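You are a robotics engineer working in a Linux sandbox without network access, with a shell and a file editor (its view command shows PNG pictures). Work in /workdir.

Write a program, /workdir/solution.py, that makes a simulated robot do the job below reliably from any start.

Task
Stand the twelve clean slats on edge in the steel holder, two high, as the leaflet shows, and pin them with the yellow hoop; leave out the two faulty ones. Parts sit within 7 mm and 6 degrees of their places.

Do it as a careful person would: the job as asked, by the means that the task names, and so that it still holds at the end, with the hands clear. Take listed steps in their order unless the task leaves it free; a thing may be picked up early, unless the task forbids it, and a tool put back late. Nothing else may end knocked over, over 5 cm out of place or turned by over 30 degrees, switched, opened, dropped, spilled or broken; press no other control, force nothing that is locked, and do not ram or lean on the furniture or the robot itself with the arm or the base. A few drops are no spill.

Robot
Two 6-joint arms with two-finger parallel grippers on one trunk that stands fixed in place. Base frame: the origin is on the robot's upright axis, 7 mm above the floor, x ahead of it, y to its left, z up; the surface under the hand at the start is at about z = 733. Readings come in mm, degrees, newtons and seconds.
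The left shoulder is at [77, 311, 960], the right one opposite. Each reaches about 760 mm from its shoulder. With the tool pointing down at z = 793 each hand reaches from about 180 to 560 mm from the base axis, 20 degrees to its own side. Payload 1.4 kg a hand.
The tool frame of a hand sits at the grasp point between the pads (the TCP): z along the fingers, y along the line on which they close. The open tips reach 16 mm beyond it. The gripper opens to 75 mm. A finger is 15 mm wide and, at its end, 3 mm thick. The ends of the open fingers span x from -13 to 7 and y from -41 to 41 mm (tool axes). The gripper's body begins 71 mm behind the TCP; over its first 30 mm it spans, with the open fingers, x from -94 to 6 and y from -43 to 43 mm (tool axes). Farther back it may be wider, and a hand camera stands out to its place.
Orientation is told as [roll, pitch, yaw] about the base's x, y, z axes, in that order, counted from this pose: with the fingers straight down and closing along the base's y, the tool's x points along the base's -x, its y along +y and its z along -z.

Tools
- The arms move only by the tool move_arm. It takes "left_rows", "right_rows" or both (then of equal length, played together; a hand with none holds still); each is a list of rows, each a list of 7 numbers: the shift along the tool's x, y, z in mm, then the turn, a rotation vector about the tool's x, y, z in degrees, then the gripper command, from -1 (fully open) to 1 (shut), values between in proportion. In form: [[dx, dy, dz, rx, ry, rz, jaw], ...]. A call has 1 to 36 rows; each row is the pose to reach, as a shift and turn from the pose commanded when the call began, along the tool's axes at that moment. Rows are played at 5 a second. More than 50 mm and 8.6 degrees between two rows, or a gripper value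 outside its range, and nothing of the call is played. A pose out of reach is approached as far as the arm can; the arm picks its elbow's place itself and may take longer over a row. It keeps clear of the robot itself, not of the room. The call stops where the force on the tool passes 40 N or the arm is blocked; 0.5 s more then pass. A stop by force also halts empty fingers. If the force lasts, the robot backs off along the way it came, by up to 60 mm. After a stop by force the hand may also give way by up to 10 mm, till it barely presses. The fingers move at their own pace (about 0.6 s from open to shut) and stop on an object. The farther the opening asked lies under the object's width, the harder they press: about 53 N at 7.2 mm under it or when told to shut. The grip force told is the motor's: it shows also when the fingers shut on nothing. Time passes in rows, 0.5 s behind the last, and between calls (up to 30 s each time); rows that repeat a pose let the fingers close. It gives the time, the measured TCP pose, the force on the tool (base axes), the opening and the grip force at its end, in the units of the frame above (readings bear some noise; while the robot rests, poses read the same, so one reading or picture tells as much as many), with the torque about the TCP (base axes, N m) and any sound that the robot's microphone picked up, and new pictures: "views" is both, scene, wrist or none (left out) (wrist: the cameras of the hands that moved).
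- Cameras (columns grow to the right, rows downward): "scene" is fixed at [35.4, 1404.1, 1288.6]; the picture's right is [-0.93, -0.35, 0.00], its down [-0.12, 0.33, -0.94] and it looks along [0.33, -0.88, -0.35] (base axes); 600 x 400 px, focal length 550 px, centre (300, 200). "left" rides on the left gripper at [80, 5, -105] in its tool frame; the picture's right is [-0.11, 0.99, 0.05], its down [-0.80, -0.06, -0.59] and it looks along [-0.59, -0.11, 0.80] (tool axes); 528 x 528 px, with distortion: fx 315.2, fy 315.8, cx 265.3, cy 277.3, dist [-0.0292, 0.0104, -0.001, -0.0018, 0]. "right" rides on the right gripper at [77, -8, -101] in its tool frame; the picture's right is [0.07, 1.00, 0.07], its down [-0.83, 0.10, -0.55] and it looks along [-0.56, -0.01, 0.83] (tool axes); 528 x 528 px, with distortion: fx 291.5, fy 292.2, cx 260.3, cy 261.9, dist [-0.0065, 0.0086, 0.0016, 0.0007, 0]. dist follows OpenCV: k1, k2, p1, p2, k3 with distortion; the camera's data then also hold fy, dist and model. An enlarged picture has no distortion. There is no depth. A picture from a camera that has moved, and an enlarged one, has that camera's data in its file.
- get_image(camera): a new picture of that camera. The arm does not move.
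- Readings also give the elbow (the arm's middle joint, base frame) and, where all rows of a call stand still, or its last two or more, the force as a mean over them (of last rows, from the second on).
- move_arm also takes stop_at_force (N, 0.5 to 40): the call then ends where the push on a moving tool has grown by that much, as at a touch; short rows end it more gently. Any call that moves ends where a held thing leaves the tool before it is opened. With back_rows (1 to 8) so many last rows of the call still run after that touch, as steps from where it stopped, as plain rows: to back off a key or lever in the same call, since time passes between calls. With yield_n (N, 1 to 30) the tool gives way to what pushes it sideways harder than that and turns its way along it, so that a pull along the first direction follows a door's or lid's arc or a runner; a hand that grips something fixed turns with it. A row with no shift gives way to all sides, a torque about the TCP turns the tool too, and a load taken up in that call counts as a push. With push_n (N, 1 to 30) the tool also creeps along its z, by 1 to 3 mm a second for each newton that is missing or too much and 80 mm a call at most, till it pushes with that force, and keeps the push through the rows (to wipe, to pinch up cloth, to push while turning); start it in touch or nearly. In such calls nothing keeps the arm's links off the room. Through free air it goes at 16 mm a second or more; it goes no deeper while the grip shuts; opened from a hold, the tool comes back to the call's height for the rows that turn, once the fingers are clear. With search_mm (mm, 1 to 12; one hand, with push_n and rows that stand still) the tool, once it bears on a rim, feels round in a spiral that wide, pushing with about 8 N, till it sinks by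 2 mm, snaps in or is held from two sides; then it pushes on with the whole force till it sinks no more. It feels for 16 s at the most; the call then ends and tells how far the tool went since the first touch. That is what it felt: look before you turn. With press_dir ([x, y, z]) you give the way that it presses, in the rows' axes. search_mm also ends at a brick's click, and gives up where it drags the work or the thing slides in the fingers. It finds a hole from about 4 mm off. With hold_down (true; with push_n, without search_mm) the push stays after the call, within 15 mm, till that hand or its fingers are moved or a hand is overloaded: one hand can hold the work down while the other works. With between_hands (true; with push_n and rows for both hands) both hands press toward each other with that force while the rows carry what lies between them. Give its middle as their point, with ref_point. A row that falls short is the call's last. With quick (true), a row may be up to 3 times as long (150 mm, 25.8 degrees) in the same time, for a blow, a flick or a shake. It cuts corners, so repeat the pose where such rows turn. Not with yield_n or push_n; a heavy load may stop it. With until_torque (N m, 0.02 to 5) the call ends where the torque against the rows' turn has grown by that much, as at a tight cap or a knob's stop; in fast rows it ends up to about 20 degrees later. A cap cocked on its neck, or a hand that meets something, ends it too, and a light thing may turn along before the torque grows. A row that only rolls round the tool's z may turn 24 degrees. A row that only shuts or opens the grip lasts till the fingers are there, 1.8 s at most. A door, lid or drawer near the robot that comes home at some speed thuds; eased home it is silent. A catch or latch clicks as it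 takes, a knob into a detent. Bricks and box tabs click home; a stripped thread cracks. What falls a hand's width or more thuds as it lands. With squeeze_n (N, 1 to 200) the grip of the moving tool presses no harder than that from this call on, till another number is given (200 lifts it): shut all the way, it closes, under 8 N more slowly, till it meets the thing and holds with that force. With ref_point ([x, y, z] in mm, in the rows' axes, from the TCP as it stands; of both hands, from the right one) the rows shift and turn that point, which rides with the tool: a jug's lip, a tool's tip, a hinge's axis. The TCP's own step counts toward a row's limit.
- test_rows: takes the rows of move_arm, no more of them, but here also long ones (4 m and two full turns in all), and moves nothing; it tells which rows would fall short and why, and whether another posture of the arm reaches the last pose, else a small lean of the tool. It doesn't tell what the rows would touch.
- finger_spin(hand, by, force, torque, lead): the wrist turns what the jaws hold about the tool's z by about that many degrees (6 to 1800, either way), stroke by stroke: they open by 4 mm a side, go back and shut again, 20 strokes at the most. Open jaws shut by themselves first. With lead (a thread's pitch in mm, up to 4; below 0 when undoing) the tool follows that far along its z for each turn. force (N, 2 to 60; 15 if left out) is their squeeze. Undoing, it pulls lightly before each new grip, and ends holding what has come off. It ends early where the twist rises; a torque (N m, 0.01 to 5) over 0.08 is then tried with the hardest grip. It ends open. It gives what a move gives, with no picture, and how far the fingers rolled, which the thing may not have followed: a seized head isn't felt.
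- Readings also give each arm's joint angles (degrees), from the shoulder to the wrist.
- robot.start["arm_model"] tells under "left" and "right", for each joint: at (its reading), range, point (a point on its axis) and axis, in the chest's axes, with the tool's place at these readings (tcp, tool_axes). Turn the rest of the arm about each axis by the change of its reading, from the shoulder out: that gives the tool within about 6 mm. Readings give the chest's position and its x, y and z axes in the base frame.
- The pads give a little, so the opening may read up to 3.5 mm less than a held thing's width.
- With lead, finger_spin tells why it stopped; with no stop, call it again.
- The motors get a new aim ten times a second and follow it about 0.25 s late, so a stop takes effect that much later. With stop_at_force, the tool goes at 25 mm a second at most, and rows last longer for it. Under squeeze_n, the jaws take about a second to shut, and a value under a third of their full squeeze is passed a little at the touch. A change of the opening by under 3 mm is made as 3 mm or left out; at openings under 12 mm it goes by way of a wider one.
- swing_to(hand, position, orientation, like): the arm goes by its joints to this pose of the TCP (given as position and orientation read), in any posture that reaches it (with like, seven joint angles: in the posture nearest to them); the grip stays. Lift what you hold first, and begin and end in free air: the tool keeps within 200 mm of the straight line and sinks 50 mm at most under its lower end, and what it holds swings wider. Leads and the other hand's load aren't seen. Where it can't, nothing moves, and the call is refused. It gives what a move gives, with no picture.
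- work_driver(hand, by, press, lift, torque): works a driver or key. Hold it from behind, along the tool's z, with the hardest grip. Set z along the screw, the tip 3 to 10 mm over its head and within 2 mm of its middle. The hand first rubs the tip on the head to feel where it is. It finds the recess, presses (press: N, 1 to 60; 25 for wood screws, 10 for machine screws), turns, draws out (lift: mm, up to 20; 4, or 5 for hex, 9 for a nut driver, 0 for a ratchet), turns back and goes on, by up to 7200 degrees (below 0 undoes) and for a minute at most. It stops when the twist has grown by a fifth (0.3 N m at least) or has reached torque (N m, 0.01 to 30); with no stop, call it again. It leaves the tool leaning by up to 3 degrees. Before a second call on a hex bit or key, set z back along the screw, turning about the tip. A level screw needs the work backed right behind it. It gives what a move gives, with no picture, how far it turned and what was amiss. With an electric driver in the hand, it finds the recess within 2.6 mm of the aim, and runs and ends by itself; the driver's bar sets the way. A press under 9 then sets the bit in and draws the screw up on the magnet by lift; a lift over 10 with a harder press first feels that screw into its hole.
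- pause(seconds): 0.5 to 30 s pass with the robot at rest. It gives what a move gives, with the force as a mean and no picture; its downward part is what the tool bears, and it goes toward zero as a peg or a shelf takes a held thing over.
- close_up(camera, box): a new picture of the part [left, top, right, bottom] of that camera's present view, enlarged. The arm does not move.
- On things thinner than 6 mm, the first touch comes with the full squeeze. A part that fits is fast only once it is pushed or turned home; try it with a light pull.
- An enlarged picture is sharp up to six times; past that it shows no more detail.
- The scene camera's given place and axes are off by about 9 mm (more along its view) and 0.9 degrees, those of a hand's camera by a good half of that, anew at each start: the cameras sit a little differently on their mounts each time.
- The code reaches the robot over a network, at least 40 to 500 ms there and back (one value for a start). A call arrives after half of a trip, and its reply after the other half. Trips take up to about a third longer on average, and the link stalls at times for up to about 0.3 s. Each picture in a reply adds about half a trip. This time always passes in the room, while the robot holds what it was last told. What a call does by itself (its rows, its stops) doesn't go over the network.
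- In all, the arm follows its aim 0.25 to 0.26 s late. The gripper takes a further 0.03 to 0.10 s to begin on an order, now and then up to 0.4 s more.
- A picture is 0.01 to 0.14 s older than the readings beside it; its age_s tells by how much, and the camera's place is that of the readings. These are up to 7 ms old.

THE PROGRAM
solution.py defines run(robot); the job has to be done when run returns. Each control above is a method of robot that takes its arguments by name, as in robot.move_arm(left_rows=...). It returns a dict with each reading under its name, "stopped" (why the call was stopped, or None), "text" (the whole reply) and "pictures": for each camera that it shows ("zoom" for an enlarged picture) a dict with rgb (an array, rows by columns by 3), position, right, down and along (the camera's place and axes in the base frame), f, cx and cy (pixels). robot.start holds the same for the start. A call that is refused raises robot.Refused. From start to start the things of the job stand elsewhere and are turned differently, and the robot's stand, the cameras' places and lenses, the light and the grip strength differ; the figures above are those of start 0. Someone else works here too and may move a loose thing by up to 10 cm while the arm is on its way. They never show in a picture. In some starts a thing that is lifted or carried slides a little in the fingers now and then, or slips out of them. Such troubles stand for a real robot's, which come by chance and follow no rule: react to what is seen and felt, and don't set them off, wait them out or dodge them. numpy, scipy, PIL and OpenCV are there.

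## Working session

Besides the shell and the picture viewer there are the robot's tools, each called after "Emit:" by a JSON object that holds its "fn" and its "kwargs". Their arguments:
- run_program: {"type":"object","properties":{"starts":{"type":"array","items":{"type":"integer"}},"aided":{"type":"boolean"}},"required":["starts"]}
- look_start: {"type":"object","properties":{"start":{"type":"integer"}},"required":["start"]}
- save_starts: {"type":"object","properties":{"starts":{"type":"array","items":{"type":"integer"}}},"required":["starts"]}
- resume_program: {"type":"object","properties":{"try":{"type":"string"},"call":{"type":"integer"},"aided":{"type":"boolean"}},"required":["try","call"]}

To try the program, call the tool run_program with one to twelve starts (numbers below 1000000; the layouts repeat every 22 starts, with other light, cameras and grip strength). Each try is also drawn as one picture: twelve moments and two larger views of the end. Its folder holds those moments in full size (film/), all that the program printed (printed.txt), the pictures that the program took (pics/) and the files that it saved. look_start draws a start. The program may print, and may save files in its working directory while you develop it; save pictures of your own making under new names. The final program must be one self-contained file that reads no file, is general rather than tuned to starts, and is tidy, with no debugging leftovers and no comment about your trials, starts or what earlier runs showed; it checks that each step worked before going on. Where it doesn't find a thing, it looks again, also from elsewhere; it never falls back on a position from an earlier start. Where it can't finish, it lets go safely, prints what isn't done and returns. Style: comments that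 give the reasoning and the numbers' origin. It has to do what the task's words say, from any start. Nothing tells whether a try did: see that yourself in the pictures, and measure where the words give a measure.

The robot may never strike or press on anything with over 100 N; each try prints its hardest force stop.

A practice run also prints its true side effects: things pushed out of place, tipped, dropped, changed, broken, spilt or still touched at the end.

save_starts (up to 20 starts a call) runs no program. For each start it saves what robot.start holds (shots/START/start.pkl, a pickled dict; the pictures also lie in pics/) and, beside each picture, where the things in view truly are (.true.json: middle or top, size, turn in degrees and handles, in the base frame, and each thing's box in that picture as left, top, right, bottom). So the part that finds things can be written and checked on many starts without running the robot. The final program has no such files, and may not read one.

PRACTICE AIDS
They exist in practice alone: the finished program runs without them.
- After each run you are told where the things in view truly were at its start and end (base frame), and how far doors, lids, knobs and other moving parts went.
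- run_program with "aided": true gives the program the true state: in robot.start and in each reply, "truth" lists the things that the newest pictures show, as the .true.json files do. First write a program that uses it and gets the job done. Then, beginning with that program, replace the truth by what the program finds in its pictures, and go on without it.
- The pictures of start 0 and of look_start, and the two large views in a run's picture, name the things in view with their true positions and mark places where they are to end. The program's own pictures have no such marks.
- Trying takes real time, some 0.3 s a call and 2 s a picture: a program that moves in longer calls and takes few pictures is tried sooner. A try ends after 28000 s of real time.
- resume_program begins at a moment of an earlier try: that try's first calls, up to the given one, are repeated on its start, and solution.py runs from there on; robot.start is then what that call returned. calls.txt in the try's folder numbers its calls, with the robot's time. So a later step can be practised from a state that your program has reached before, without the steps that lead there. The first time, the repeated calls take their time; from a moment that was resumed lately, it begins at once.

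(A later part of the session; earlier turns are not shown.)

```bash
cd /workdir && cat src/c_vision.py src/d_survey.py
```

```text
# ---------------------------------------------------------------------------
# Shapes, measured in pictures from several sides. The job's things are told at their nominal
# size; all share one scale, which the survey finds.
# ---------------------------------------------------------------------------

LENGTH, WIDTH, THICK = 300.0, 45.0, 19.0    # a slat, along its own x, y, z

# The holder's frame: on the bench midway between its two holes, x to the stop, y to the posts.
LEG_X, HOLE_RADIUS, BEARER_Z, POST_Y, STOP_X = 85.0, 6.5, 30.0, 122.7, 153.0
HOLDER_BOXES = [((-118, -22, 0), (158, 149, 7)),                                        # plate
                ((-99, -22, 0), (-71, 149, 30)), ((71, -22, 0), (99, 149, 30)),         # bearers
                ((-97, 123, 0), (-73, 141, 135)), ((73, 123, 0), (97, 141, 135)),       # posts
                ((153, 12, 0), (159, 141, 122))]                                        # stop

# The hoop's frame: in the middle of its black sleeve, x along the bar, z up.
ROD_RADIUS, SLEEVE_RADIUS, SLEEVE_X, LEG_LENGTH, PARKED_Z = 5.0, 9.0, 39.0, 155.0, 160.0
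HOOP_BOXES = [((-90, -9, -9), (90, 9, 9)), ((-90, -5, -155), (-80, 5, 0)), ((80, -5, -155), (90, 5, 0))]
BLOCK_BOX = ((-114, -15, -160), (114, 15, -116))        # what the hoop is parked in

# A finger in the tool's frame: at each z, its least x and its thickness. Its other edge is at x = 7.
TIP_Z = 16.0
FINGER = np.array([(16, -6, 3), (3, -11, 5.5), (-10, -22, 8.5), (-30, -41, 16), (-48, -66, 23), (-58, -94, 24),
                   (-70, -94, 24)])

# Mixes of red, green and blue that fall off from a thing to what lies beside it.
WOOD = np.array([1.0, 0.0, -0.85])          # wood against the bench, steel or the wall
LIT_WOOD = np.array([1.0, 0.0, -0.3])       # a slat's top against its shaded side
YELLOW = np.array([-0.7, 1.7, -1.0])        # the hoop against wood or anything grey
DARK = np.array([-0.5, -0.5, -0.5])         # a hole against the steel round it


def corners(low, high):
    return np.stack(grid(*zip(low, high)), -1)


def placed(pose, boxes, scale=1.0):
    """Boxes given by two corners in the frame `pose`, as (pose of the middle, half sizes)."""
    return [(pose @ shift(*np.add(high, low) * scale / 2), np.subtract(high, low) * scale / 2) for low, high in boxes]


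def hidden(eye, points, boxes):
    """Whether a box lies between the eye and each point."""
    result = np.zeros(points.shape[:-1], bool)
    for pose, half in boxes:
        start = apply(inv(pose), eye)
        ray = apply(inv(pose), points) - start + 1e-9
        a, b = (-half - start) / ray, (half - start) / ray
        enter, leave = np.minimum(a, b).max(-1), np.maximum(a, b).min(-1)
        result |= (enter < leave) & (leave > 0) & (enter < 1)
    return result


class Thing:
    """Something rigid. Its outline(eye) gives points on the edges to be seen from `eye`, in its
    own frame, each with the edge's direction, the way outward and the colour mix that falls there."""
    shape = []

    def __init__(self, pose, scale):
        self.pose, self.scale = pose, scale

    @property
    def middle(self):
        return self.pose[:3, 3]

    def boxes(self):
        return placed(self.pose, self.shape, self.scale)


def slat_edges():
    """Points about 14 mm apart on a slat's twelve edges, with the normals of the two faces."""
    half, rows = np.array([LENGTH, WIDTH, THICK]) / 2, []
    for axis, count, part in ((X, 20, 0.94), (Y, 5, 0.7), (Z, 3, 0.5)):
        along, first, second = np.roll(np.eye(3), -axis, 0)
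        for t, a, b in zip(*grid(np.linspace(-part, part, count), (-1, 1), (-1, 1))):
            rows.append(((t * along + a * first + b * second) * half, along, a * first, b * second))
    return np.swapaxes(rows, 0, 1)


class Slat(Thing):
    shape = [((-LENGTH / 2, -WIDTH / 2, -THICK / 2), (LENGTH / 2, WIDTH / 2, THICK / 2))]
    edges = slat_edges()
    balls = np.array([(x, y, 0, 11) for x, y in zip(*grid(np.linspace(-142, 142, 17), (-14, 14)))])
    lying = True        # then only the top's edges count: the lower ones are lost in shadow
    flaw = 0.0

    def outline(self, eye):
        points, along, first, second = self.edges
        points = points * self.scale
        sight = apply(inv(self.pose), eye) - points
        seen_1, seen_2 = (first * sight).sum(1) > 0, (second * sight).sum(1) > 0
        top_1, top_2 = seen_1 & (first @ self.pose[2, :3] > 0.8), seen_2 & (second @ self.pose[2, :3] > 0.8)
        rim = seen_1 != seen_2
        outward = np.where(rim[:, None], first + second, np.where(top_1[:, None], second, first))
        colour = np.where(rim[:, None], WOOD, LIT_WOOD)
        keep = top_1 | top_2 | (rim & (not self.lying))
        return points[keep], along[keep], outward[keep], colour[keep]


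class Holder(Thing):
    """Found by its two holes: the grey edges have little contrast, and slats come to hide them."""
    shape = HOLDER_BOXES

    def outline(self, eye):
        x, angle = grid((-LEG_X, LEG_X), np.arange(16) * np.pi / 8)
        outward = np.c_[np.cos(angle), np.sin(angle), 0 * x]
        points = np.c_[x, 0 * x, BEARER_Z + 0 * x] + HOLE_RADIUS * outward
        return points * self.scale, np.cross(outward, [0, 0, 1]), outward, np.tile(DARK, (len(x), 1))


class Hoop(Thing):
    shape = HOOP_BOXES
    # The middle line of the straight yellow parts, and its direction.
    spine = np.array([((x, 0, z), (0, 0, 1)) for x in (-LEG_X, LEG_X) for z in np.arange(-146, -24, 6)]
                     + [((s * x, 0, 0), (1, 0, 0)) for s in (-1, 1) for x in np.arange(44, 66, 4)], float)
    balls = np.c_[spine[::2, 0], np.full(len(spine[::2]), 9)]

    def outline(self, eye):
        middle, along = self.spine[:, 0] * self.scale, self.spine[:, 1]
        side = unit(np.cross(along, apply(inv(self.pose), eye) - middle))
        outward = np.r_[side, -side]
        points = np.r_[middle, middle] + ROD_RADIUS * self.scale * outward
        return points, np.r_[along, along], outward, np.tile(YELLOW, (len(points), 1))


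# ---------------------------------------------------------------------------
# Measuring in pictures
# ---------------------------------------------------------------------------

def camera_pose(picture):
    pose = shift(*picture["position"])
    pose[:3, :3] = Rotation.from_matrix(np.c_[picture["right"], picture["down"], picture["along"]]).as_matrix()
    return pose


class View:
    """A hand camera's picture without distortion, and where it was truly taken from."""

    def __init__(self, arm, picture, told_mount=None):
        self.arm, self.opening = arm, arm.opening
        self.angles = arm.q - arm.errors[0]
        self.told_mount = inv(arm.told_tool) @ camera_pose(picture) if told_mount is None else told_mount
        self.nudge = np.zeros(6)            # what the arm's model leaves unexplained in this view
        self.f, self.centre = picture["f"], np.array([picture["cx"], picture["cy"]]) - 0.5
        self.rgb = np.ascontiguousarray(picture["rgb"], np.uint8)
        self.size = self.rgb.shape[1::-1]
        if picture.get("dist") is not None:
            ideal = np.array([[self.f, 0, self.centre[0]], [0, self.f, self.centre[1]], [0, 0, 1]])
            lens = ideal.copy()
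            lens[1, 1] = picture["fy"]
            maps = cv2.initUndistortRectifyMap(lens, np.array(picture["dist"], float), None, ideal, self.size,
                                               cv2.CV_32FC1)
            self.rgb = cv2.remap(self.rgb, *maps, cv2.INTER_CUBIC, borderMode=cv2.BORDER_REPLICATE)
        self.rgb = self.rgb.astype(np.float32)
        self.locate()
        self.mask_hand()

    def locate(self):
        self.frames = chain(self.arm.base, self.angles + self.arm.errors[0])
        self.pose = self.frames[-1] @ self.told_mount @ to_pose(self.arm.errors[2]) @ to_pose(self.nudge)
        self.eye = self.pose[:3, 3]

    def mask_hand(self, margin=2.0):
        """Mark what the camera's own hand hides, with `margin` mm to spare."""
        parts = [corners((-94, -46, -100), (9, 46, -58 + margin))]
        for side in (-1, 1):
            rings = [corners((x - margin, side * (self.opening / 2 - margin), z),
                             (7 + margin, side * (self.opening / 2 + thick + margin), z + margin))
                     for z, x, thick in FINGER]
            parts += [np.r_[a, b] for a, b in zip(rings, rings[1:])]
        self.clear = np.zeros(self.rgb.shape[:2], np.uint8)
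        self.clear[4:-4, 4:-4] = 1
        for part in parts:
            pixels = np.clip(self.project(apply(self.frames[-1], part))[0], -2e4, 2e4)
            cv2.fillConvexPoly(self.clear, cv2.convexHull(pixels.astype(np.int32)), 0)

    def project(self, points):
        """Pixels, and the pixels that a mm spans there."""
        local = (points - self.eye) @ self.pose[:3, :3]
        zoom = self.f / np.maximum(local[..., 2], 0.01)
        return local[..., :2] * zoom[..., None] + self.centre, zoom

    def sees(self, pixels):
        index = np.clip(pixels, 0, np.subtract(self.size, 1)).round().astype(int)
        return self.clear[index[..., 1], index[..., 0]] > 0

    def sample(self, pixels, image=None):
        image = self.rgb if image is None else image
        flat = np.clip(pixels, -9, 9999).astype(np.float32).reshape(len(pixels), -1, 2)
        values = cv2.remap(image, flat, None, cv2.INTER_LINEAR, borderMode=cv2.BORDER_REPLICATE)
        return values.reshape(pixels.shape[:-1] + image.shape[2:])


class Edges:
    """The edge points of a thing that a view should show, and where it does show them."""

    def __init__(self, view, thing, screens=()):
        self.view, self.thing = view, thing
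        local, along, outward, colour = thing.outline(view.eye)
        points = apply(thing.pose, local)
        pixels, zoom = view.project(points)
        tangent = view.project(apply(thing.pose, local + along))[0] - pixels
        normal = unit(tangent[:, ::-1] * [1, -1])
        normal *= np.sign(((view.project(apply(thing.pose, local + outward))[0] - pixels) * normal).sum(1))[:, None]
        keep = view.sees(pixels) & (norm(tangent, axis=1) > 0.2 * zoom) & ~hidden(view.eye, points, screens)
        self.local, self.along, self.outward, self.colour = local[keep], along[keep], outward[keep], colour[keep]
        self.pixels, self.zoom, self.normal = pixels[keep], zoom[keep], normal[keep]
        self.found = np.zeros(keep.sum(), bool)

    def find(self, reach):
        """Move each point to the steepest fall of its colour within `reach` mm across the edge."""
        if not len(self.pixels):
            return self
        reach = np.clip(reach * self.zoom, 2, 40)[:, None]
        steps = np.arange(-int(reach.max()) - 3, int(reach.max()) + 3.1, 0.5)
        across = self.pixels[:, None] + self.normal[:, None] * steps[:, None]
        sideways = (self.normal[:, ::-1] * [1, -1])[:, None]
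        width = 1 if isinstance(self.thing, Holder) else 2          # a hole's edge curves away
        profile = np.mean([self.view.sample(across + k * sideways) for k in range(-width, width + 1)], 0)
        fall = -2 * ndimage.gaussian_filter1d(np.einsum("nsc,nc->ns", profile, self.colour), 1.6, axis=1, order=1)
        peaks = (fall >= np.roll(fall, 1, 1)) & (fall > np.roll(fall, -1, 1)) & (abs(steps) <= reach)
        best = np.clip(np.argmax(fall * peaks * (1 - 0.4 * (steps / reach) ** 2), 1), 1, len(steps) - 2)
        index = np.arange(len(best))
        a, b, c = (fall[index, best + k] for k in (-1, 0, 1))
        # Grain alone makes falls of up to about 2 levels a pixel.
        self.found = peaks[index, best] & (b > 3.5)
        offset = np.where(self.found, steps[best] + 0.25 * (a - c) / np.minimum(a - 2 * b + c, -1e-6), 0)
        self.pixels = self.pixels + self.normal * offset[:, None]
        self.found &= self.view.sees(self.pixels + 2 * self.normal)
        return self

    def misfit(self):
        """The model's points, their pixels beyond the found edges, and those pixels' gradient."""
        points = apply(self.thing.pose, self.local)
        pixels, zoom = self.view.project(points)
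        depthwise = -((pixels - self.view.centre) * self.normal).sum(1) / self.view.f
        gradient = (np.c_[self.normal, depthwise] * zoom[:, None]) @ self.view.pose[:3, :3].T
        return points, ((pixels - self.pixels) * self.normal).sum(1), gradient

    def agree(self, mm=1.5):
        return self.found & (abs(self.misfit()[1]) < np.maximum(mm * self.zoom, 1))


def step_gradient(pose, points, gradient):
    """How misfits change with a step of the frame `pose`, if the points ride with it."""
    return np.c_[gradient @ pose[:3, :3], np.cross(points - pose[:3, 3], gradient) @ pose[:3, :3]]


def fit(thing, views, freedom, reaches=(8, 5, 3, 2), screens=()):
    """Move a thing onto its edges, by about `freedom` at most. Gives the edges last found."""
    start = thing.pose
    for reach in reaches:
        found = [Edges(view, thing, screens).find(reach) for view in views]
        for softness in (0.5, 0.3, 0.2):
            weights = np.diag(1 / freedom ** 2)
            pull = weights @ to_step(inv(start) @ thing.pose)
            for edges in found:
                points, misfit, gradient = edges.misfit()
                rows = step_gradient(thing.pose, points, gradient)
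                # An edge is good to half a pixel, the camera's place to about a mm; strays fade out.
                weight = edges.found / (0.25 + edges.zoom ** 2) / (1 + (misfit / (softness * reach * edges.zoom)) ** 2)
                weights = weights + rows.T @ (rows * weight[:, None])
                pull = pull + rows.T @ (weight * misfit)
            thing.pose = thing.pose @ to_pose(-np.linalg.solve(weights, pull))
    return found


def agreement(found, least=10):
    """The share of the expected edge points that were seen in place."""
    agree = np.concatenate([edges.agree() for edges in found])
    return agree.sum() / max(len(agree), least)


def contrast(edges, poses, mm):
    """How well the picture would show the edges, `mm` to either side, at each of many poses."""
    view = edges.view
    if not len(edges.local):
        return np.zeros(len(poses))
    pixels = view.project(apply(poses, edges.local))[0]
    aside = edges.normal * np.maximum(mm * edges.zoom, 2)[:, None]
    fall = np.einsum("pnc,nc->pn", view.sample(pixels - aside) - view.sample(pixels + aside), edges.colour)
    return np.where(view.sees(pixels - aside) & view.sees(pixels + aside), np.tanh(fall / 40), 0.3).sum(1)


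class Plan:
    """Views redrawn as seen from straight above on the level z; what's at that level lines up."""

    def __init__(self, views, z, cell, low=(100, -900), high=(950, 950), screens=()):
        self.cell, self.low = cell, np.array(low, float)
        x, y = np.meshgrid(*[np.arange(a, b, cell) for a, b in zip(low, high)])
        points = np.stack([x, y, z + 0 * x], -1)
        self.layers = []
        for view in views:
            pixels = view.project(points)[0]
            seen = view.sees(pixels) & (unit(view.eye - points)[..., Z] > 0.42)     # not at a graze
            seen[seen] = ~hidden(view.eye, points[seen], screens)
            self.layers.append((view.sample(pixels), seen))


def slat_candidates(views, top, width, length, screens=()):
    """Poses on the level `top` at which the views show a light strip of that size, best first."""
    plan = Plan(views, top, 3.0, screens=screens)
    total, count, wooden = 0.0, 0.0, 0.0
    for rgb, seen in plan.layers:
        light = cv2.GaussianBlur(rgb @ np.float32([1, 0, -0.55]), (0, 0), 0.8)
        slope = np.stack(np.gradient(light)[::-1], -1)
        seen = ndimage.binary_erosion(seen, iterations=2).astype(np.float32)
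        total = total + slope / np.hypot(norm(slope, axis=-1), 8)[..., None] * seen[..., None]
        wooden = wooden + seen * (rgb[..., 0] > 1.12 * rgb[..., 2])
        count = count + seen
    maps = np.dstack([total, wooden, count]) / np.maximum(count, 1)[..., None]
    left, upper, wide, high = cv2.boundingRect(np.uint8(maps[..., 2] > 0.5))
    long, short = round(length / plan.cell / 2), round(width / plan.cell / 2)
    size = int(np.hypot(wide, high)) + 2 * long
    hits = []
    for angle in np.arange(-90, 90, 1.5) * DEG:
        axes = turn(Z, angle)[:2, :2]
        warp = np.c_[axes, [left + wide / 2, upper + high / 2] - axes @ [size / 2, size / 2]]
        turned = cv2.warpAffine(maps, warp, (size, size), flags=cv2.INTER_LINEAR | cv2.WARP_INVERSE_MAP)
        slope_x, slope_y, wood, seen = cv2.split(turned)
        cover = cv2.blur(seen, (2 * long + 1, 1))
        sides = cv2.blur(float(axes[0, 1]) * slope_x + float(axes[1, 1]) * slope_y, (2 * long + 1, 1))
        sides /= np.maximum(cover, 0.6)
        ends = cv2.blur(float(axes[0, 0]) * slope_x + float(axes[1, 0]) * slope_y, (5, 2 * short - 1))
        # Light must rise at one long side and fall at the other; the ends then tell the middle.
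        score = np.minimum(np.roll(sides, short, 0), -np.roll(sides, -short, 0))
        if score.max() < 0.45:
            continue
        area = (2 * long + 1, 2 * short - 1)
        score *= (score > 0.45) & (cv2.blur(wood, area) > 0.4 * cv2.blur(seen, area))
        score += 0.15 * (np.roll(ends, long, 1) - np.roll(ends, -long, 1))
        for row, column in zip(*np.nonzero((score > 0.45) & (score == cv2.dilate(score, np.ones((9, 41)))))):
            hits.append((score[row, column], *(plan.low + plan.cell * (warp @ [column, row, 1])), angle))
    return [shift(x, y, top) @ turn(Z, angle) for _, x, y, angle in sorted(hits, reverse=True)]


def distance(points, boxes):
    """From each point to the nearest box; below 0 inside one."""
    nearest = np.full(points.shape[:-1], 1e3)
    for pose, half in boxes:
        beyond = abs((points - pose[:3, 3]) @ pose[:3, :3]) - half
        outside = np.maximum(beyond, 0)
        inside = np.minimum(np.maximum(np.maximum(beyond[..., 0], beyond[..., 1]), beyond[..., 2]), 0)
        nearest = np.minimum(nearest, np.sqrt(np.einsum("...i,...i", outside, outside)) + inside)
    return nearest


def overlap(slat, others):
    """The share of a slat's middle line that lies in or within 12 mm of other slats."""
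    line = apply(slat.pose, np.linspace(-0.5, 0.5, 21)[:, None] * [LENGTH * slat.scale, 0, 0])
    return np.mean(distance(line, [box for other in others for box in other.boxes()]) < 12)


def flaw(slat, views, screens=()):
    """The share of a slat's top that is far darker or greyer than its best wood: knots or stain."""
    x, y = np.meshgrid(np.arange(-142, 143, 2.0), np.arange(-16, 17, 2.0))
    up = THICK / 2 * np.sign(slat.pose[2, 2])
    points = apply(slat.pose, np.stack([x, y, up + 0 * x], -1) * slat.scale)
    layers = []
    for view in views:
        pixels = view.project(points)[0]
        seen = view.sees(pixels) & ~hidden(view.eye, points, screens)
        if seen.mean() > 0.4 and unit(view.eye - slat.middle)[Z] > 0.42:
            light = cv2.GaussianBlur(view.sample(pixels) @ [1, 0, -0.6], (0, 0), 1.2)
            layers.append(np.ma.array(light / np.percentile(light[seen], 85), mask=~seen))
    return float((np.ma.median(np.ma.array(layers), 0) < 0.72).mean()) if layers else 0.0


# ---------------------------------------------------------------------------
# The survey: where things are, and how wrong the arms' readings are
# ---------------------------------------------------------------------------

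# The size of the errors that the robot's description allows: joints' zeros, foot, camera's mount.
ERROR_SIZES = np.r_[spread(0.7 * DEG, 2.5), spread((12, 3, 4), (0.3, 0.8, 0.3)), spread((4, 4, 10), 0.5)]
NUDGE_SIZE = spread(0.35, 0.06)             # what that model misses in one view
ON_BENCH = spread((30, 30, 0.01), (0.01, 0.01, 15))     # how a thing on a level top can move


class Scene:
    """What is known of the bench. Its frame is the base frame, levelled to the bench's top."""

    def __init__(self):
        self.bench_z = 740.0                # a first guess only: the task gives about 733 +- 10
        self.scale = 1.0
        self.loose = []                     # slats on the bench, the faulty ones too
        self.stack = []                     # slats in the holder, in the leaflet's order
        self.borrowed = []                  # the flaw and first pose of slats that were set aside
        self.holder = self.hoop = None
        self.block = []

    def fixtures(self):
        return self.block + [box for thing in (self.holder, self.hoop) if thing for box in thing.boxes()]

    def obstacles(self, *but):
        """Boxes round all the job's things but those named."""
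        things = (self.holder, self.hoop, *self.loose, *self.stack)
        return self.block + [box for thing in things if thing and thing not in but for box in thing.boxes()]

    def bench(self):
        return placed(shift(z=self.bench_z), [((0, -2000, -100), (2000, 2000, 0))])

    def unsurveyed(self):
        """Where a passing hand has no business: the row of tins and the leaning leaflet behind
        the holder, or, till that is found, the whole middle up to the hoop's height."""
        if not (self.holder and self.hoop):
            return placed(shift(z=self.bench_z), [((280, -250, 0), (2000, 350, 185))])
        return (placed(self.holder.pose @ shift(285) @ turn(Y, 27 * DEG), [((0, -200, 0), (100, 400, 320))])
                + placed(self.holder.pose, [((355, -2000, 0), (600, 2000, 130))]))

    def find_slats(self, views, reaches=(8, 5, 3, 2), sure=0.6):
        """Add the slats that the views show flat on the bench and that aren't known yet."""
        screens = self.fixtures() + [box for slat in self.stack for box in slat.boxes()]
        tried = []
        for top in slat_candidates(views, self.bench_z + THICK * self.scale, WIDTH * self.scale,
                                   LENGTH * self.scale, screens):
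            slat = Slat(top @ shift(z=-THICK / 2 * self.scale), self.scale)
            if overlap(slat, self.loose) > 0.15 or overlap(slat, tried) > 0.8:
                continue
            tried.append(Slat(slat.pose, self.scale))
            if not sure or agreement(fit(slat, views, ON_BENCH, reaches, screens), 25) > sure:
                if overlap(slat, self.loose) <= 0.15:
                    self.loose.append(slat)

    def missing(self):
        return 14 - len(self.loose) - len(self.stack)

    def update_slats(self, views):
        """Forget the slats that the views show to be gone, and add those that have turned up."""
        screens = self.obstacles(*self.loose)
        for slat in list(self.loose):
            found = [Edges(view, slat, screens).find(3) for view in views]
            if sum(len(edges.found) for edges in found) > 60 and agreement(found) < 0.55:
                self.loose.remove(slat)
        known = len(self.loose)
        self.find_slats(views)
        for slat in self.loose[known:]:
            slat.flaw = flaw(slat, views, screens)

    def align(self, view, degrees):
        """Turn a new view, by up to `degrees`, so that the known slats fall on those in it."""
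        angles = np.linspace(-degrees, degrees, 15) * DEG
        nudges = np.stack(grid([0], [0], [0], angles, angles, angles[[3, 7, 11]]), -1)
        back = view.pose @ inv(view.pose @ to_pose(nudges))
        score = sum(contrast(Edges(view, slat), back @ slat.pose, 5) for slat in self.loose)
        view.nudge = nudges[np.argmax(score * (1 - 0.1 * (norm(nudges, axis=1) / angles[-1]) ** 2))]
        view.locate()
        for reach in (12, 8, 5, 3):
            found = [Edges(view, slat).find(reach) for slat in self.loose]
            for _ in range(3):
                points, misfit, gradient = map(np.concatenate, zip(*[edges.misfit() for edges in found]))
                weight = np.concatenate([edges.found for edges in found]) / (1 + (5 * misfit / reach) ** 2)
                rows, prior = -step_gradient(view.pose, points, gradient), spread(2 * degrees, degrees / 2) ** -2
                view.nudge = view.nudge - np.linalg.solve(np.diag(prior) + rows.T @ (rows * weight[:, None]),
                                                          prior * view.nudge + rows.T @ (weight * misfit))
                view.locate()

    def adjust(self, arms, views, reaches):
        """Fit all unknowns to all edges at once: both arms' errors, the bench's height, the scale,
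        each thing's place and each view's nudge. The links' lengths give the unit of length."""
        things = self.loose + ([self.holder] if self.holder else [])
        sizes = np.r_[ERROR_SIZES, ERROR_SIZES, 15, 0.06, np.tile([100, 100, 1], len(things)),
                      np.tile(NUDGE_SIZE, len(views))]
        first_thing, first_view = 38, 38 + 3 * len(things)
        for reach in reaches:
            found = [(v, t, Edges(view, thing, [] if thing is self.holder else self.fixtures()).find(reach))
                     for v, view in enumerate(views) for t, thing in enumerate(things)]
            found = [(v, t, edges) for v, t, edges in found if edges.found.sum() > 0.4 * max(len(edges.found), 10)]
            for _ in range(2):
                now = np.r_[arms[0].errors.ravel(), arms[1].errors.ravel(), self.bench_z - 740, self.scale - 1,
                            np.zeros(3 * len(things)), np.concatenate([view.nudge for view in views])]
                weights, pull = np.diag(sizes ** -2), now / sizes ** 2
                for v, t, edges in found:
                    view, thing = edges.view, edges.thing
                    points, misfit, gradient = edges.misfit()
                    by_camera = -step_gradient(view.pose, points, gradient)
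                    rows = np.c_[-step_gradient(np.eye(4), points, gradient) @ joint_steps(view.frames, 0).T,
                                 -step_gradient(view.arm.base, points, gradient), by_camera, gradient[:, Z],
                                 ((points - [*thing.middle[:2], self.bench_z]) * gradient).sum(1) / self.scale,
                                 step_gradient(thing.pose, points, gradient)[:, [0, 1, 5]], by_camera]
                    index = np.r_[18 * arms.index(view.arm) + np.arange(18), 36, 37,
                                  first_thing + 3 * t + np.arange(3), first_view + 6 * v + np.arange(6)]
                    weight = edges.found / 0.5 ** 2 / (1 + (5 * misfit / reach) ** 2)
                    weights[np.ix_(index, index)] += rows.T @ (rows * weight[:, None])
                    pull[index] += rows.T @ (weight * misfit)
                change = -np.linalg.solve(weights, pull)
                for arm, part in zip(arms, change[:36].reshape(2, 3, 6)):
                    arm.errors = arm.errors + part
                self.bench_z += change[36]
                self.scale += change[37]
                for thing, (x, y, angle) in zip(things, change[first_thing:first_view].reshape(-1, 3)):
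                    thing.pose, thing.scale = thing.pose @ shift(x, y) @ turn(Z, angle), self.scale
                    thing.pose[Z, 3] = self.bench_z + (0 if thing is self.holder else THICK / 2 * self.scale)
                for view, part in zip(views, change[first_view:].reshape(-1, 6)):
                    view.nudge = view.nudge + part
                    view.locate()

    def find_hoop(self, views):
        """Try the upright hoop everywhere in the middle of the bench against the yellow in the views."""
        x, y, angle = grid(np.arange(280, 640, 8), np.arange(-250, 450, 8), np.arange(-30, 31, 10) * DEG)
        poses = shift(x, y, self.bench_z + PARKED_Z * self.scale) @ turn(Z, angle)
        points = apply(poses, Hoop.spine[Hoop.spine[:, 0, Z] > -110, 0][::3] * self.scale)
        score = 0.0
        for view in views:
            yellow = np.float32(view.rgb @ YELLOW > 12 + 0.2 * view.rgb[..., 1])
            pixels = view.project(points)[0]
            score = score + (view.sample(pixels, cv2.GaussianBlur(yellow, (0, 0), 5)) * view.sees(pixels)).sum(1)
        hoop = Hoop(poses[np.argmax(score)], self.scale)
        if agreement(fit(hoop, views, ON_BENCH, screens=placed(hoop.pose, [BLOCK_BOX], self.scale)), 40) > 0.35:
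            self.hoop, self.block = hoop, placed(hoop.pose, [BLOCK_BOX], self.scale)

    def find_holder(self, views):
        """Look on the bearers' level for two dark spots in grey, as far apart as the hoop's legs."""
        plan = Plan(views, self.bench_z + BEARER_Z * self.scale, 1.5, (220, -350), (720, 350))
        total, count = 0.0, 0.0
        for rgb, seen in plan.layers:
            grey = cv2.GaussianBlur(rgb.mean(-1), (0, 0), 1.3)
            round_it = cv2.morphologyEx(grey, cv2.MORPH_CLOSE, np.ones((1, 15)))
            round_it = np.minimum(round_it, cv2.morphologyEx(grey, cv2.MORPH_CLOSE, np.ones((15, 1))))
            near = cv2.blur(rgb, (11, 11))
            seen = ndimage.binary_erosion(seen, iterations=5)
            total = total + seen * (near[..., 0] < 1.25 * near[..., 2]) * (round_it - grey) / (round_it + 10)
            count = count + seen
        score = np.float32(total / (count + 1))
        rows, columns = np.nonzero((score > 0.08) & (score == cv2.dilate(score, np.ones((9, 9)))))
        spots = [(score[r, c], plan.low + plan.cell * np.array([c, r])) for r, c in zip(rows, columns)]
        pairs = [(min(a, b), *(near + far) / 2, np.arctan2(*(far - near)[::-1]))
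                 for a, near in spots for b, far in spots
                 if abs(norm(far - near) - 2 * LEG_X * self.scale) < 6 and unit(far - near)[X] > 0.7]
        for _, x, y, angle in sorted(pairs, reverse=True)[:3]:
            holder = Holder(shift(x, y, self.bench_z) @ turn(Z, angle), self.scale)
            if agreement(fit(holder, views, ON_BENCH, (4, 3, 2)), 40) > 0.5:
                self.holder = holder
                return
```

```bash
cd /workdir && cat src/e_paths.py src/f_look.py
```

```text
# ---------------------------------------------------------------------------
# Keeping clear: the arms are balls (x, y, z, radius), everything else is boxes
# ---------------------------------------------------------------------------

LINK_BALLS = {1: np.array([(0, 0, z, 38) for z in np.linspace(0, 264, 7)]),
              2: np.array([(x, 0, 60, 34) for x in np.linspace(40, 245, 6)]),
              3: np.array([(35, 0, 45, 30), (74, 0, 60, 42)])}
BODY_BALLS = np.array([(x, y, -80, 11) for x, y in zip(*grid(np.linspace(-85, -2, 5), np.linspace(-34, 34, 4)))]
                      + [(-44, 0, z, 31) for z in (-115, -145, -175)] + [(x, 0, -121, 8) for x in (5, 25, 45, 60)])
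TRUNK = placed(np.eye(4), [((-60, -455, 790), (163, 455, 856)), ((-35, -35, 850), (35, 35, 1600)),
                           ((15, 255, 850), (105, 345, 930)), ((15, -345, 850), (105, -255, 930))])
MARGIN = 16.0                               # on the way: the tool cuts corners and sags by up to 10 mm


def finger_balls(opening):
    balls = []
    for z in (14.5, 11, 7, 2, -4, -11, -20, -31, -44, -58):
        least, thick = (np.interp(-z, -FINGER[:, 0], FINGER[:, i]) for i in (1, 2))
        for x, side in zip(*grid(np.linspace(least + thick / 2, 7 - thick / 2, 3 + (z < -10)), (-1, 1))):
            balls.append((x, side * (opening + thick) / 2, z, thick / 2))
    return np.array(balls)


def moved(pose, balls):
    points = apply(pose, balls[:, :3])
    return np.concatenate([points, np.broadcast_to(balls[:, 3:], points.shape[:-1] + (1,))], -1)


def hand_balls(arm, opening=None):
    camera = [*apply(arm.told_mount, (0, 0, -14)), 23]
    return np.vstack([finger_balls(arm.opening if opening is None else opening), BODY_BALLS, camera])


def arm_balls(arm, q, opening=None, load=True):
    frames = chain(arm.base, q)
    parts = [moved(frames[link], balls) for link, balls in LINK_BALLS.items()]
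    parts.append(moved(frames[-1], hand_balls(arm, opening)))
    if load and arm.held:
        parts.append(moved(frames[-1] @ arm.in_hand, arm.held.balls * arm.held.scale))
    return np.concatenate(parts, -2)


def hand_boxes(arm):
    """The hand as a screen before the other camera."""
    half = arm.opening / 2
    boxes = [((x, -half - thick, z), (8, half + thick, front)) for front, (z, x, thick) in zip(FINGER[:, 0], FINGER[1:])]
    return placed(arm.tool, boxes + [((-94, -43, -200), (8, 43, -70))])


def gap(balls, boxes):
    """The least distance between each set of balls and the boxes."""
    return (distance(balls[..., :3], boxes) - balls[..., 3]).min(-1)


def gap_between(a, b):
    """The least distance between two sets of balls."""
    p, q = a[..., :3], np.swapaxes(b[..., :3], -1, -2)
    squares = (p ** 2).sum(-1, keepdims=True) + (q ** 2).sum(-2, keepdims=True) - 2 * p @ q
    return (np.sqrt(abs(squares)) - a[..., 3:] - b[..., None, :, 3]).min((-1, -2))


def lack(value, wanted):
    """A cost: 0 where `value` is as large as wanted, growing to 1 where it is zero."""
    return np.maximum(1 - value / wanted, 0) ** 2


class Options:
    """Ways to do a step, as arrays of equal length; indexing picks among them."""

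    def __init__(self, **arrays):
        vars(self).update(arrays)

    def __len__(self):
        return len(self.cost)

    def __getitem__(self, index):
        return Options(**{name: values[index] for name, values in vars(self).items()})

    def best(self, count=None):
        return self[np.argsort(self.cost)[:count]]

    def in_reach(self, arm, *tools):
        """The options whose tool poses the arm reaches, with the joint angles of the first as `q`."""
        solved = [arm.solve(tool) for tool in tools]
        room = np.min([room for _, room in solved], 0)
        bend = np.min([q[:, 2] for q, _ in solved], 0) - STRAIGHT
        self.q, self.cost = solved[0][0], self.cost + 2 * lack(room, 8) + 5 * lack(bend, 60 * DEG)
        return self[room > 2]


class Mover(Rig):
    """The robot, finding its way among the things of the scene."""

    def __init__(self, robot, scene):
        super().__init__(robot)
        self.scene = scene

    def clearance(self, arm, q, opening=None, alone=False):
        """How far the arm and its load would be from everything else (if `alone`, but the other arm)."""
        upper_arm, rest = np.split(arm_balls(arm, q, opening), [len(LINK_BALLS[1])], -2)
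        hand = rest[..., len(LINK_BALLS[2]):, :]
        boxes = self.scene.obstacles(arm.held) + self.scene.bench() + self.scene.unsurveyed() + TRUNK
        least = np.minimum(gap(rest, boxes), gap_between(upper_arm, hand))
        return least if alone else np.minimum(least, self.apart(arm, q, self.other(arm).q, opening))

    def apart(self, arm, q, other_q, opening=None):
        """The room between the arms. The robot itself keeps them up to 30 mm off each other's links."""
        both = arm_balls(arm, q, opening), arm_balls(self.other(arm), other_q)
        for balls in both:
            balls[..., :len(LINK_BALLS[1]) + len(LINK_BALLS[2]), 3] += 18
            balls[..., :sum(map(len, LINK_BALLS.values())), 3] += 12
        return gap_between(*both)

    def route(self, arm, goal, margin):
        """A joint path to `goal` that keeps `margin` mm clear, as far as its ends allow: straight if
        that will do, else by way of two poses over its ends, else by way of any two. Or None."""
        ends, opening = np.array([arm.q, goal]), max(arm.opening, 37.5 * (1 - arm.jaw))
        at_ends = self.clearance(arm, ends, opening) - 2
        rises = sorted(zip(*grid(*[(0, 40, 90, 150, 220)] * 2)), key=sum)
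        lean_back = np.array([0, -1, 0.2, 0.5, 0, 0]) / 400         # raises the hand by about a mm
        detours = [detour for rise in rises for detour in (arm.solve(shift(z=rise) @ arm.tool_at(ends))[0],
                                                           ends + np.outer(rise, lean_back))]
        scatter = np.random.default_rng(0).normal(size=(4, len(detours), 2, 6)) * [1, 1, 1, 2, 2, 3] * DEG
        detours += [detour for size, changes in zip((3, 6, 11, 18), scatter) for detour in detours + size * changes]
        for detour in detours:
            stations = np.vstack([ends[0], np.clip(detour, *(LIMITS + arm.errors[0])), goal])
            stations[1:3, 2] = np.maximum(stations[1:3, 2], np.minimum(ends[:, 2], STRAIGHT + 35 * DEG))
            path = pace({arm: stations}, 12, 3)[arm]
            steps = np.arange(len(path))
            wanted = np.minimum(at_ends[0] + (steps + 1) * margin / 24, at_ends[1] + steps[::-1] * margin / 24)
            if all((self.clearance(arm, path[some], opening) > np.minimum(wanted[some], margin)).all()
                   for some in (steps[::6], steps)):
                return path
        return None

    def travel(self, arm, tool, make_way=True):
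        """Go to a pose through free air. The other arm makes way if it must and has nothing to hold."""
        goal, other = arm.solve(tool)[0], self.other(arm)
        if make_way and not other.held:
            if self.apart(arm, goal, other.q) > 2 * MARGIN:
                with suppress(NoWay, Crowded):
                    return self.travel(arm, tool, False)
            self.park(other)
        for margin in (1.5 * MARGIN, 0.7 * MARGIN):
            path = self.route(arm, goal, margin)
            if path is not None:
                return self.follow({arm: path})
        raise NoWay(f"the {arm.name} arm finds no clear way")

    def park(self, arm):
        self.travel(arm, tool_pose((300, 380 * arm.side, 1020), (0, -15, 0)), make_way=False)

    def view_from(self, arm, points, direction, away, screens=(), other_tool=None):
        """Take a camera to where it sees `points`, from about `direction` and about `away` mm off,
        leaving room for the other hand to go on to `other_tool`."""
        other = self.other(arm)
        other_q = other.q if other_tool is None else other.solve(other_tool)[0]
        bearing, rise, far, spin = grid(np.arange(0, 360, 15) * DEG, np.arange(15, 90, 12) * DEG,
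                                        (0.85, 1, 1.3, 1.7), np.arange(0, 360, 20) * DEG)
        eyes = shift(*points.mean(0)) @ turn(Z, bearing) @ turn(Y, -90 * DEG - rise) @ shift(z=-far * away)
        # The camera's free band lies 15 degrees ahead of the tool's z; beyond it come the fingers.
        tools = eyes @ turn(Z, spin) @ inv(shift(*arm.mount[:3, 3]) @ turn(Y, -15 * DEG))
        askew = np.arccos(np.clip(-eyes[:, :3, Z] @ unit(np.array(direction)), -1, 1))
        options = Options(tool=tools, eye=eyes[:, None, :3, 3], cost=askew / (30 * DEG) + 2 * abs(np.log(far)))
        options = options.in_reach(arm, tools)
        options.cost += abs(options.q - arm.q).max(1) / (150 * DEG)
        options = options.best(900)
        self.set_jaw(arm, 75)
        lens = View(arm, self.robot.start["pictures"][arm.name], arm.told_mount)
        seen = lens.sees(lens.project(apply(arm.tool @ inv(options.tool), points))[0])
        seen &= ~hidden(options.eye, points + 0 * options.eye, [*screens, *hand_boxes(other)])
        options.cost -= 8 * seen.mean(1)
        options = options.best()
        for first in range(0, len(options), 30):
            some = options[first:first + 30]
            clear = np.minimum(self.clearance(arm, some.q, 75), self.apart(arm, some.q, other_q, 75)) > 2 * MARGIN
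            if clear.any():
                with suppress(NoWay):
                    return self.travel(arm, some.tool[clear][0])
        raise NoWay(f"the {arm.name} camera finds no place to look from")


# ---------------------------------------------------------------------------
# Looking round
# ---------------------------------------------------------------------------

# Poses of the left tool (the right one's are mirrored), high over the bench. They turn the wrist
# every way, so that its errors can be told apart: first over the arm's own side, then over the middle.
OWN_SIDE = [(350, 350, 1040, 0, -15, 0), (440, 350, 1020, 0, -20, 0), (380, 300, 990, 15, -25, 45),
            (270, 450, 990, -40, 20, 70), (240, 300, 1010, -40, 0, 90), (420, 485, 980, 5, -15, -55),
            (465, 410, 980, 10, -25, -80), (400, 380, 1000, 45, 25, -70), (260, 260, 1050, 30, -20, -95)]
MIDDLE = [(425, 120, 1000, 45, 25, -70), (360, 0, 1010, 0, -28, -65), (380, 80, 1010, 0, -20, -15),
          (250, -50, 980, -5, -30, 0), (370, -50, 1000, -30, 25, 35), (340, 40, 1000, -45, 25, 55)]
SLIDE = spread((12, 0.4, 6), (0.3, 8, 0.3))     # how a thing can move between the pads, in the tool's axes


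def calibrate_alone(arms, views):
    """Find one arm's errors roughly, with the slats on its side as the pattern. Gives what it saw."""
    scene = Scene()
    for count, view in enumerate(views, 1):
        view.locate()
        view.mask_hand(8)
        if len(scene.loose) < 3:
            # A camera 6 degrees off draws the slats askew, so take them on trust and square them up.
            scene.find_slats([view], sure=0)
            scene.adjust(arms, [view], (14, 10, 7, 5, 3))
            scene.loose = []
        else:
            scene.align(view, 7 if count < 8 else 3)
            scene.adjust(arms, views[:count], (6, 3))
        if count < 3 or len(scene.loose) < 6:
            scene.find_slats([view], sure=0.7)
            scene.adjust(arms, views[:count], (5, 3))
    return scene


class Surveyor(Mover):

    def take_views(self, arm, poses):
        views = []
        self.set_jaw(arm, 75)
        for x, y, z, roll, pitch, yaw in poses:
            self.travel(arm, tool_pose((x, y * arm.side, z), (roll * arm.side, pitch, yaw * arm.side)))
            views.append(self.look(arm))
        self.park(arm)
        return views

    def survey(self):
        """Calibrate both arms and find the slats, the holder and the hoop."""
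        scene, views = self.scene, []
        self.park(self.right)
        for arm in self.arms:
            own = self.take_views(arm, OWN_SIDE)
            seen = calibrate_alone(self.arms, own)
            scene.loose += [slat for slat in seen.loose if slat.middle[Y] * arm.side > 0]
            scene.bench_z, scene.scale = seen.bench_z, seen.scale
            views += own
        scene.adjust(self.arms, views, (6, 6, 4, 3))
        for arm in self.arms:
            for view in self.take_views(arm, MIDDLE):
                scene.align(view, 2)
                views.append(view)
        scene.adjust(self.arms, views, (6, 4, 3))
        for view in views:
            view.mask_hand()
        scene.find_hoop(views)
        scene.find_holder(views)
        scene.loose = []
        scene.find_slats(views)
        scene.adjust(self.arms, views, (3, 2, 2))
        for slat in scene.loose:
            slat.flaw = flaw(slat, views, scene.fixtures())
        if scene.missing():
            self.look_again(self.left)

    def look_again(self, first):
        """Bring the slats' places up to date, looking from more places while any is missing."""
        for arm, poses in ((first, OWN_SIDE), (self.other(first), OWN_SIDE), (first, MIDDLE)):
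            self.scene.update_slats(self.take_views(arm, poses))
            if not self.scene.missing():
                return

    def sight(self, arm, slat):
        """Check from just above that a slat is still there. Gives the shift from where it was to where
        it shows now: the readings of a nearly straight arm are up to 25 mm further off."""
        view, screens = self.look(arm), self.scene.obstacles(slat)
        x, y, z = grid(np.arange(-108, 109, 6), np.arange(-27, 28, 3), (-5, 0, 5))
        poses = slat.pose @ shift(x, y, z)
        score = contrast(Edges(view, slat, screens), poses, 2.5) - (abs(x) + abs(y) + abs(z)) / 20
        seen = copy(slat)
        seen.pose = poses[np.argmax(score)]
        found = fit(seen, [view], spread((3, 5, 3), (0.2, 0.2, 1)), (5, 3, 2), screens)
        if agreement(found) < 0.55 or norm(seen.middle - slat.middle) > 32:
            raise Trouble("the slat isn't where it was")
        return shift(*seen.middle - slat.middle)

    def measure_held(self, arm, views):
        """Find how the held thing sits between the pads now: it may have slid."""
        thing, screens = arm.held, self.scene.obstacles(arm.held) + hand_boxes(arm)
        freedom = (SLIDE.reshape(2, 3) @ arm.in_hand[:3, :3] ** 2).ravel()
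        thing.pose = arm.tool @ arm.in_hand
        x, z, pitch = grid(np.arange(-32, 33, 4), np.arange(-6, 13, 3), np.arange(-24, 25, 1.5) * DEG)
        slid = arm.tool @ shift(x, 0, z) @ turn(Y, pitch) @ arm.in_hand
        score = sum(contrast(Edges(view, thing, screens), slid, 2.5) for view in views)
        results = []
        for doubt, thing.pose in ((0, thing.pose), (3.5, slid[np.argmax(score)])):
            found = fit(thing, views, freedom, (5, 3, 2), screens)
            results.append((sum(edges.agree().sum() for edges in found) - doubt, agreement(found), thing.pose))
        _, share, thing.pose = max(results, key=lambda result: result[0])
        if share < 0.35:
            thing.pose = arm.tool @ arm.in_hand
            return False
        arm.in_hand = inv(arm.tool) @ thing.pose
        return True
```

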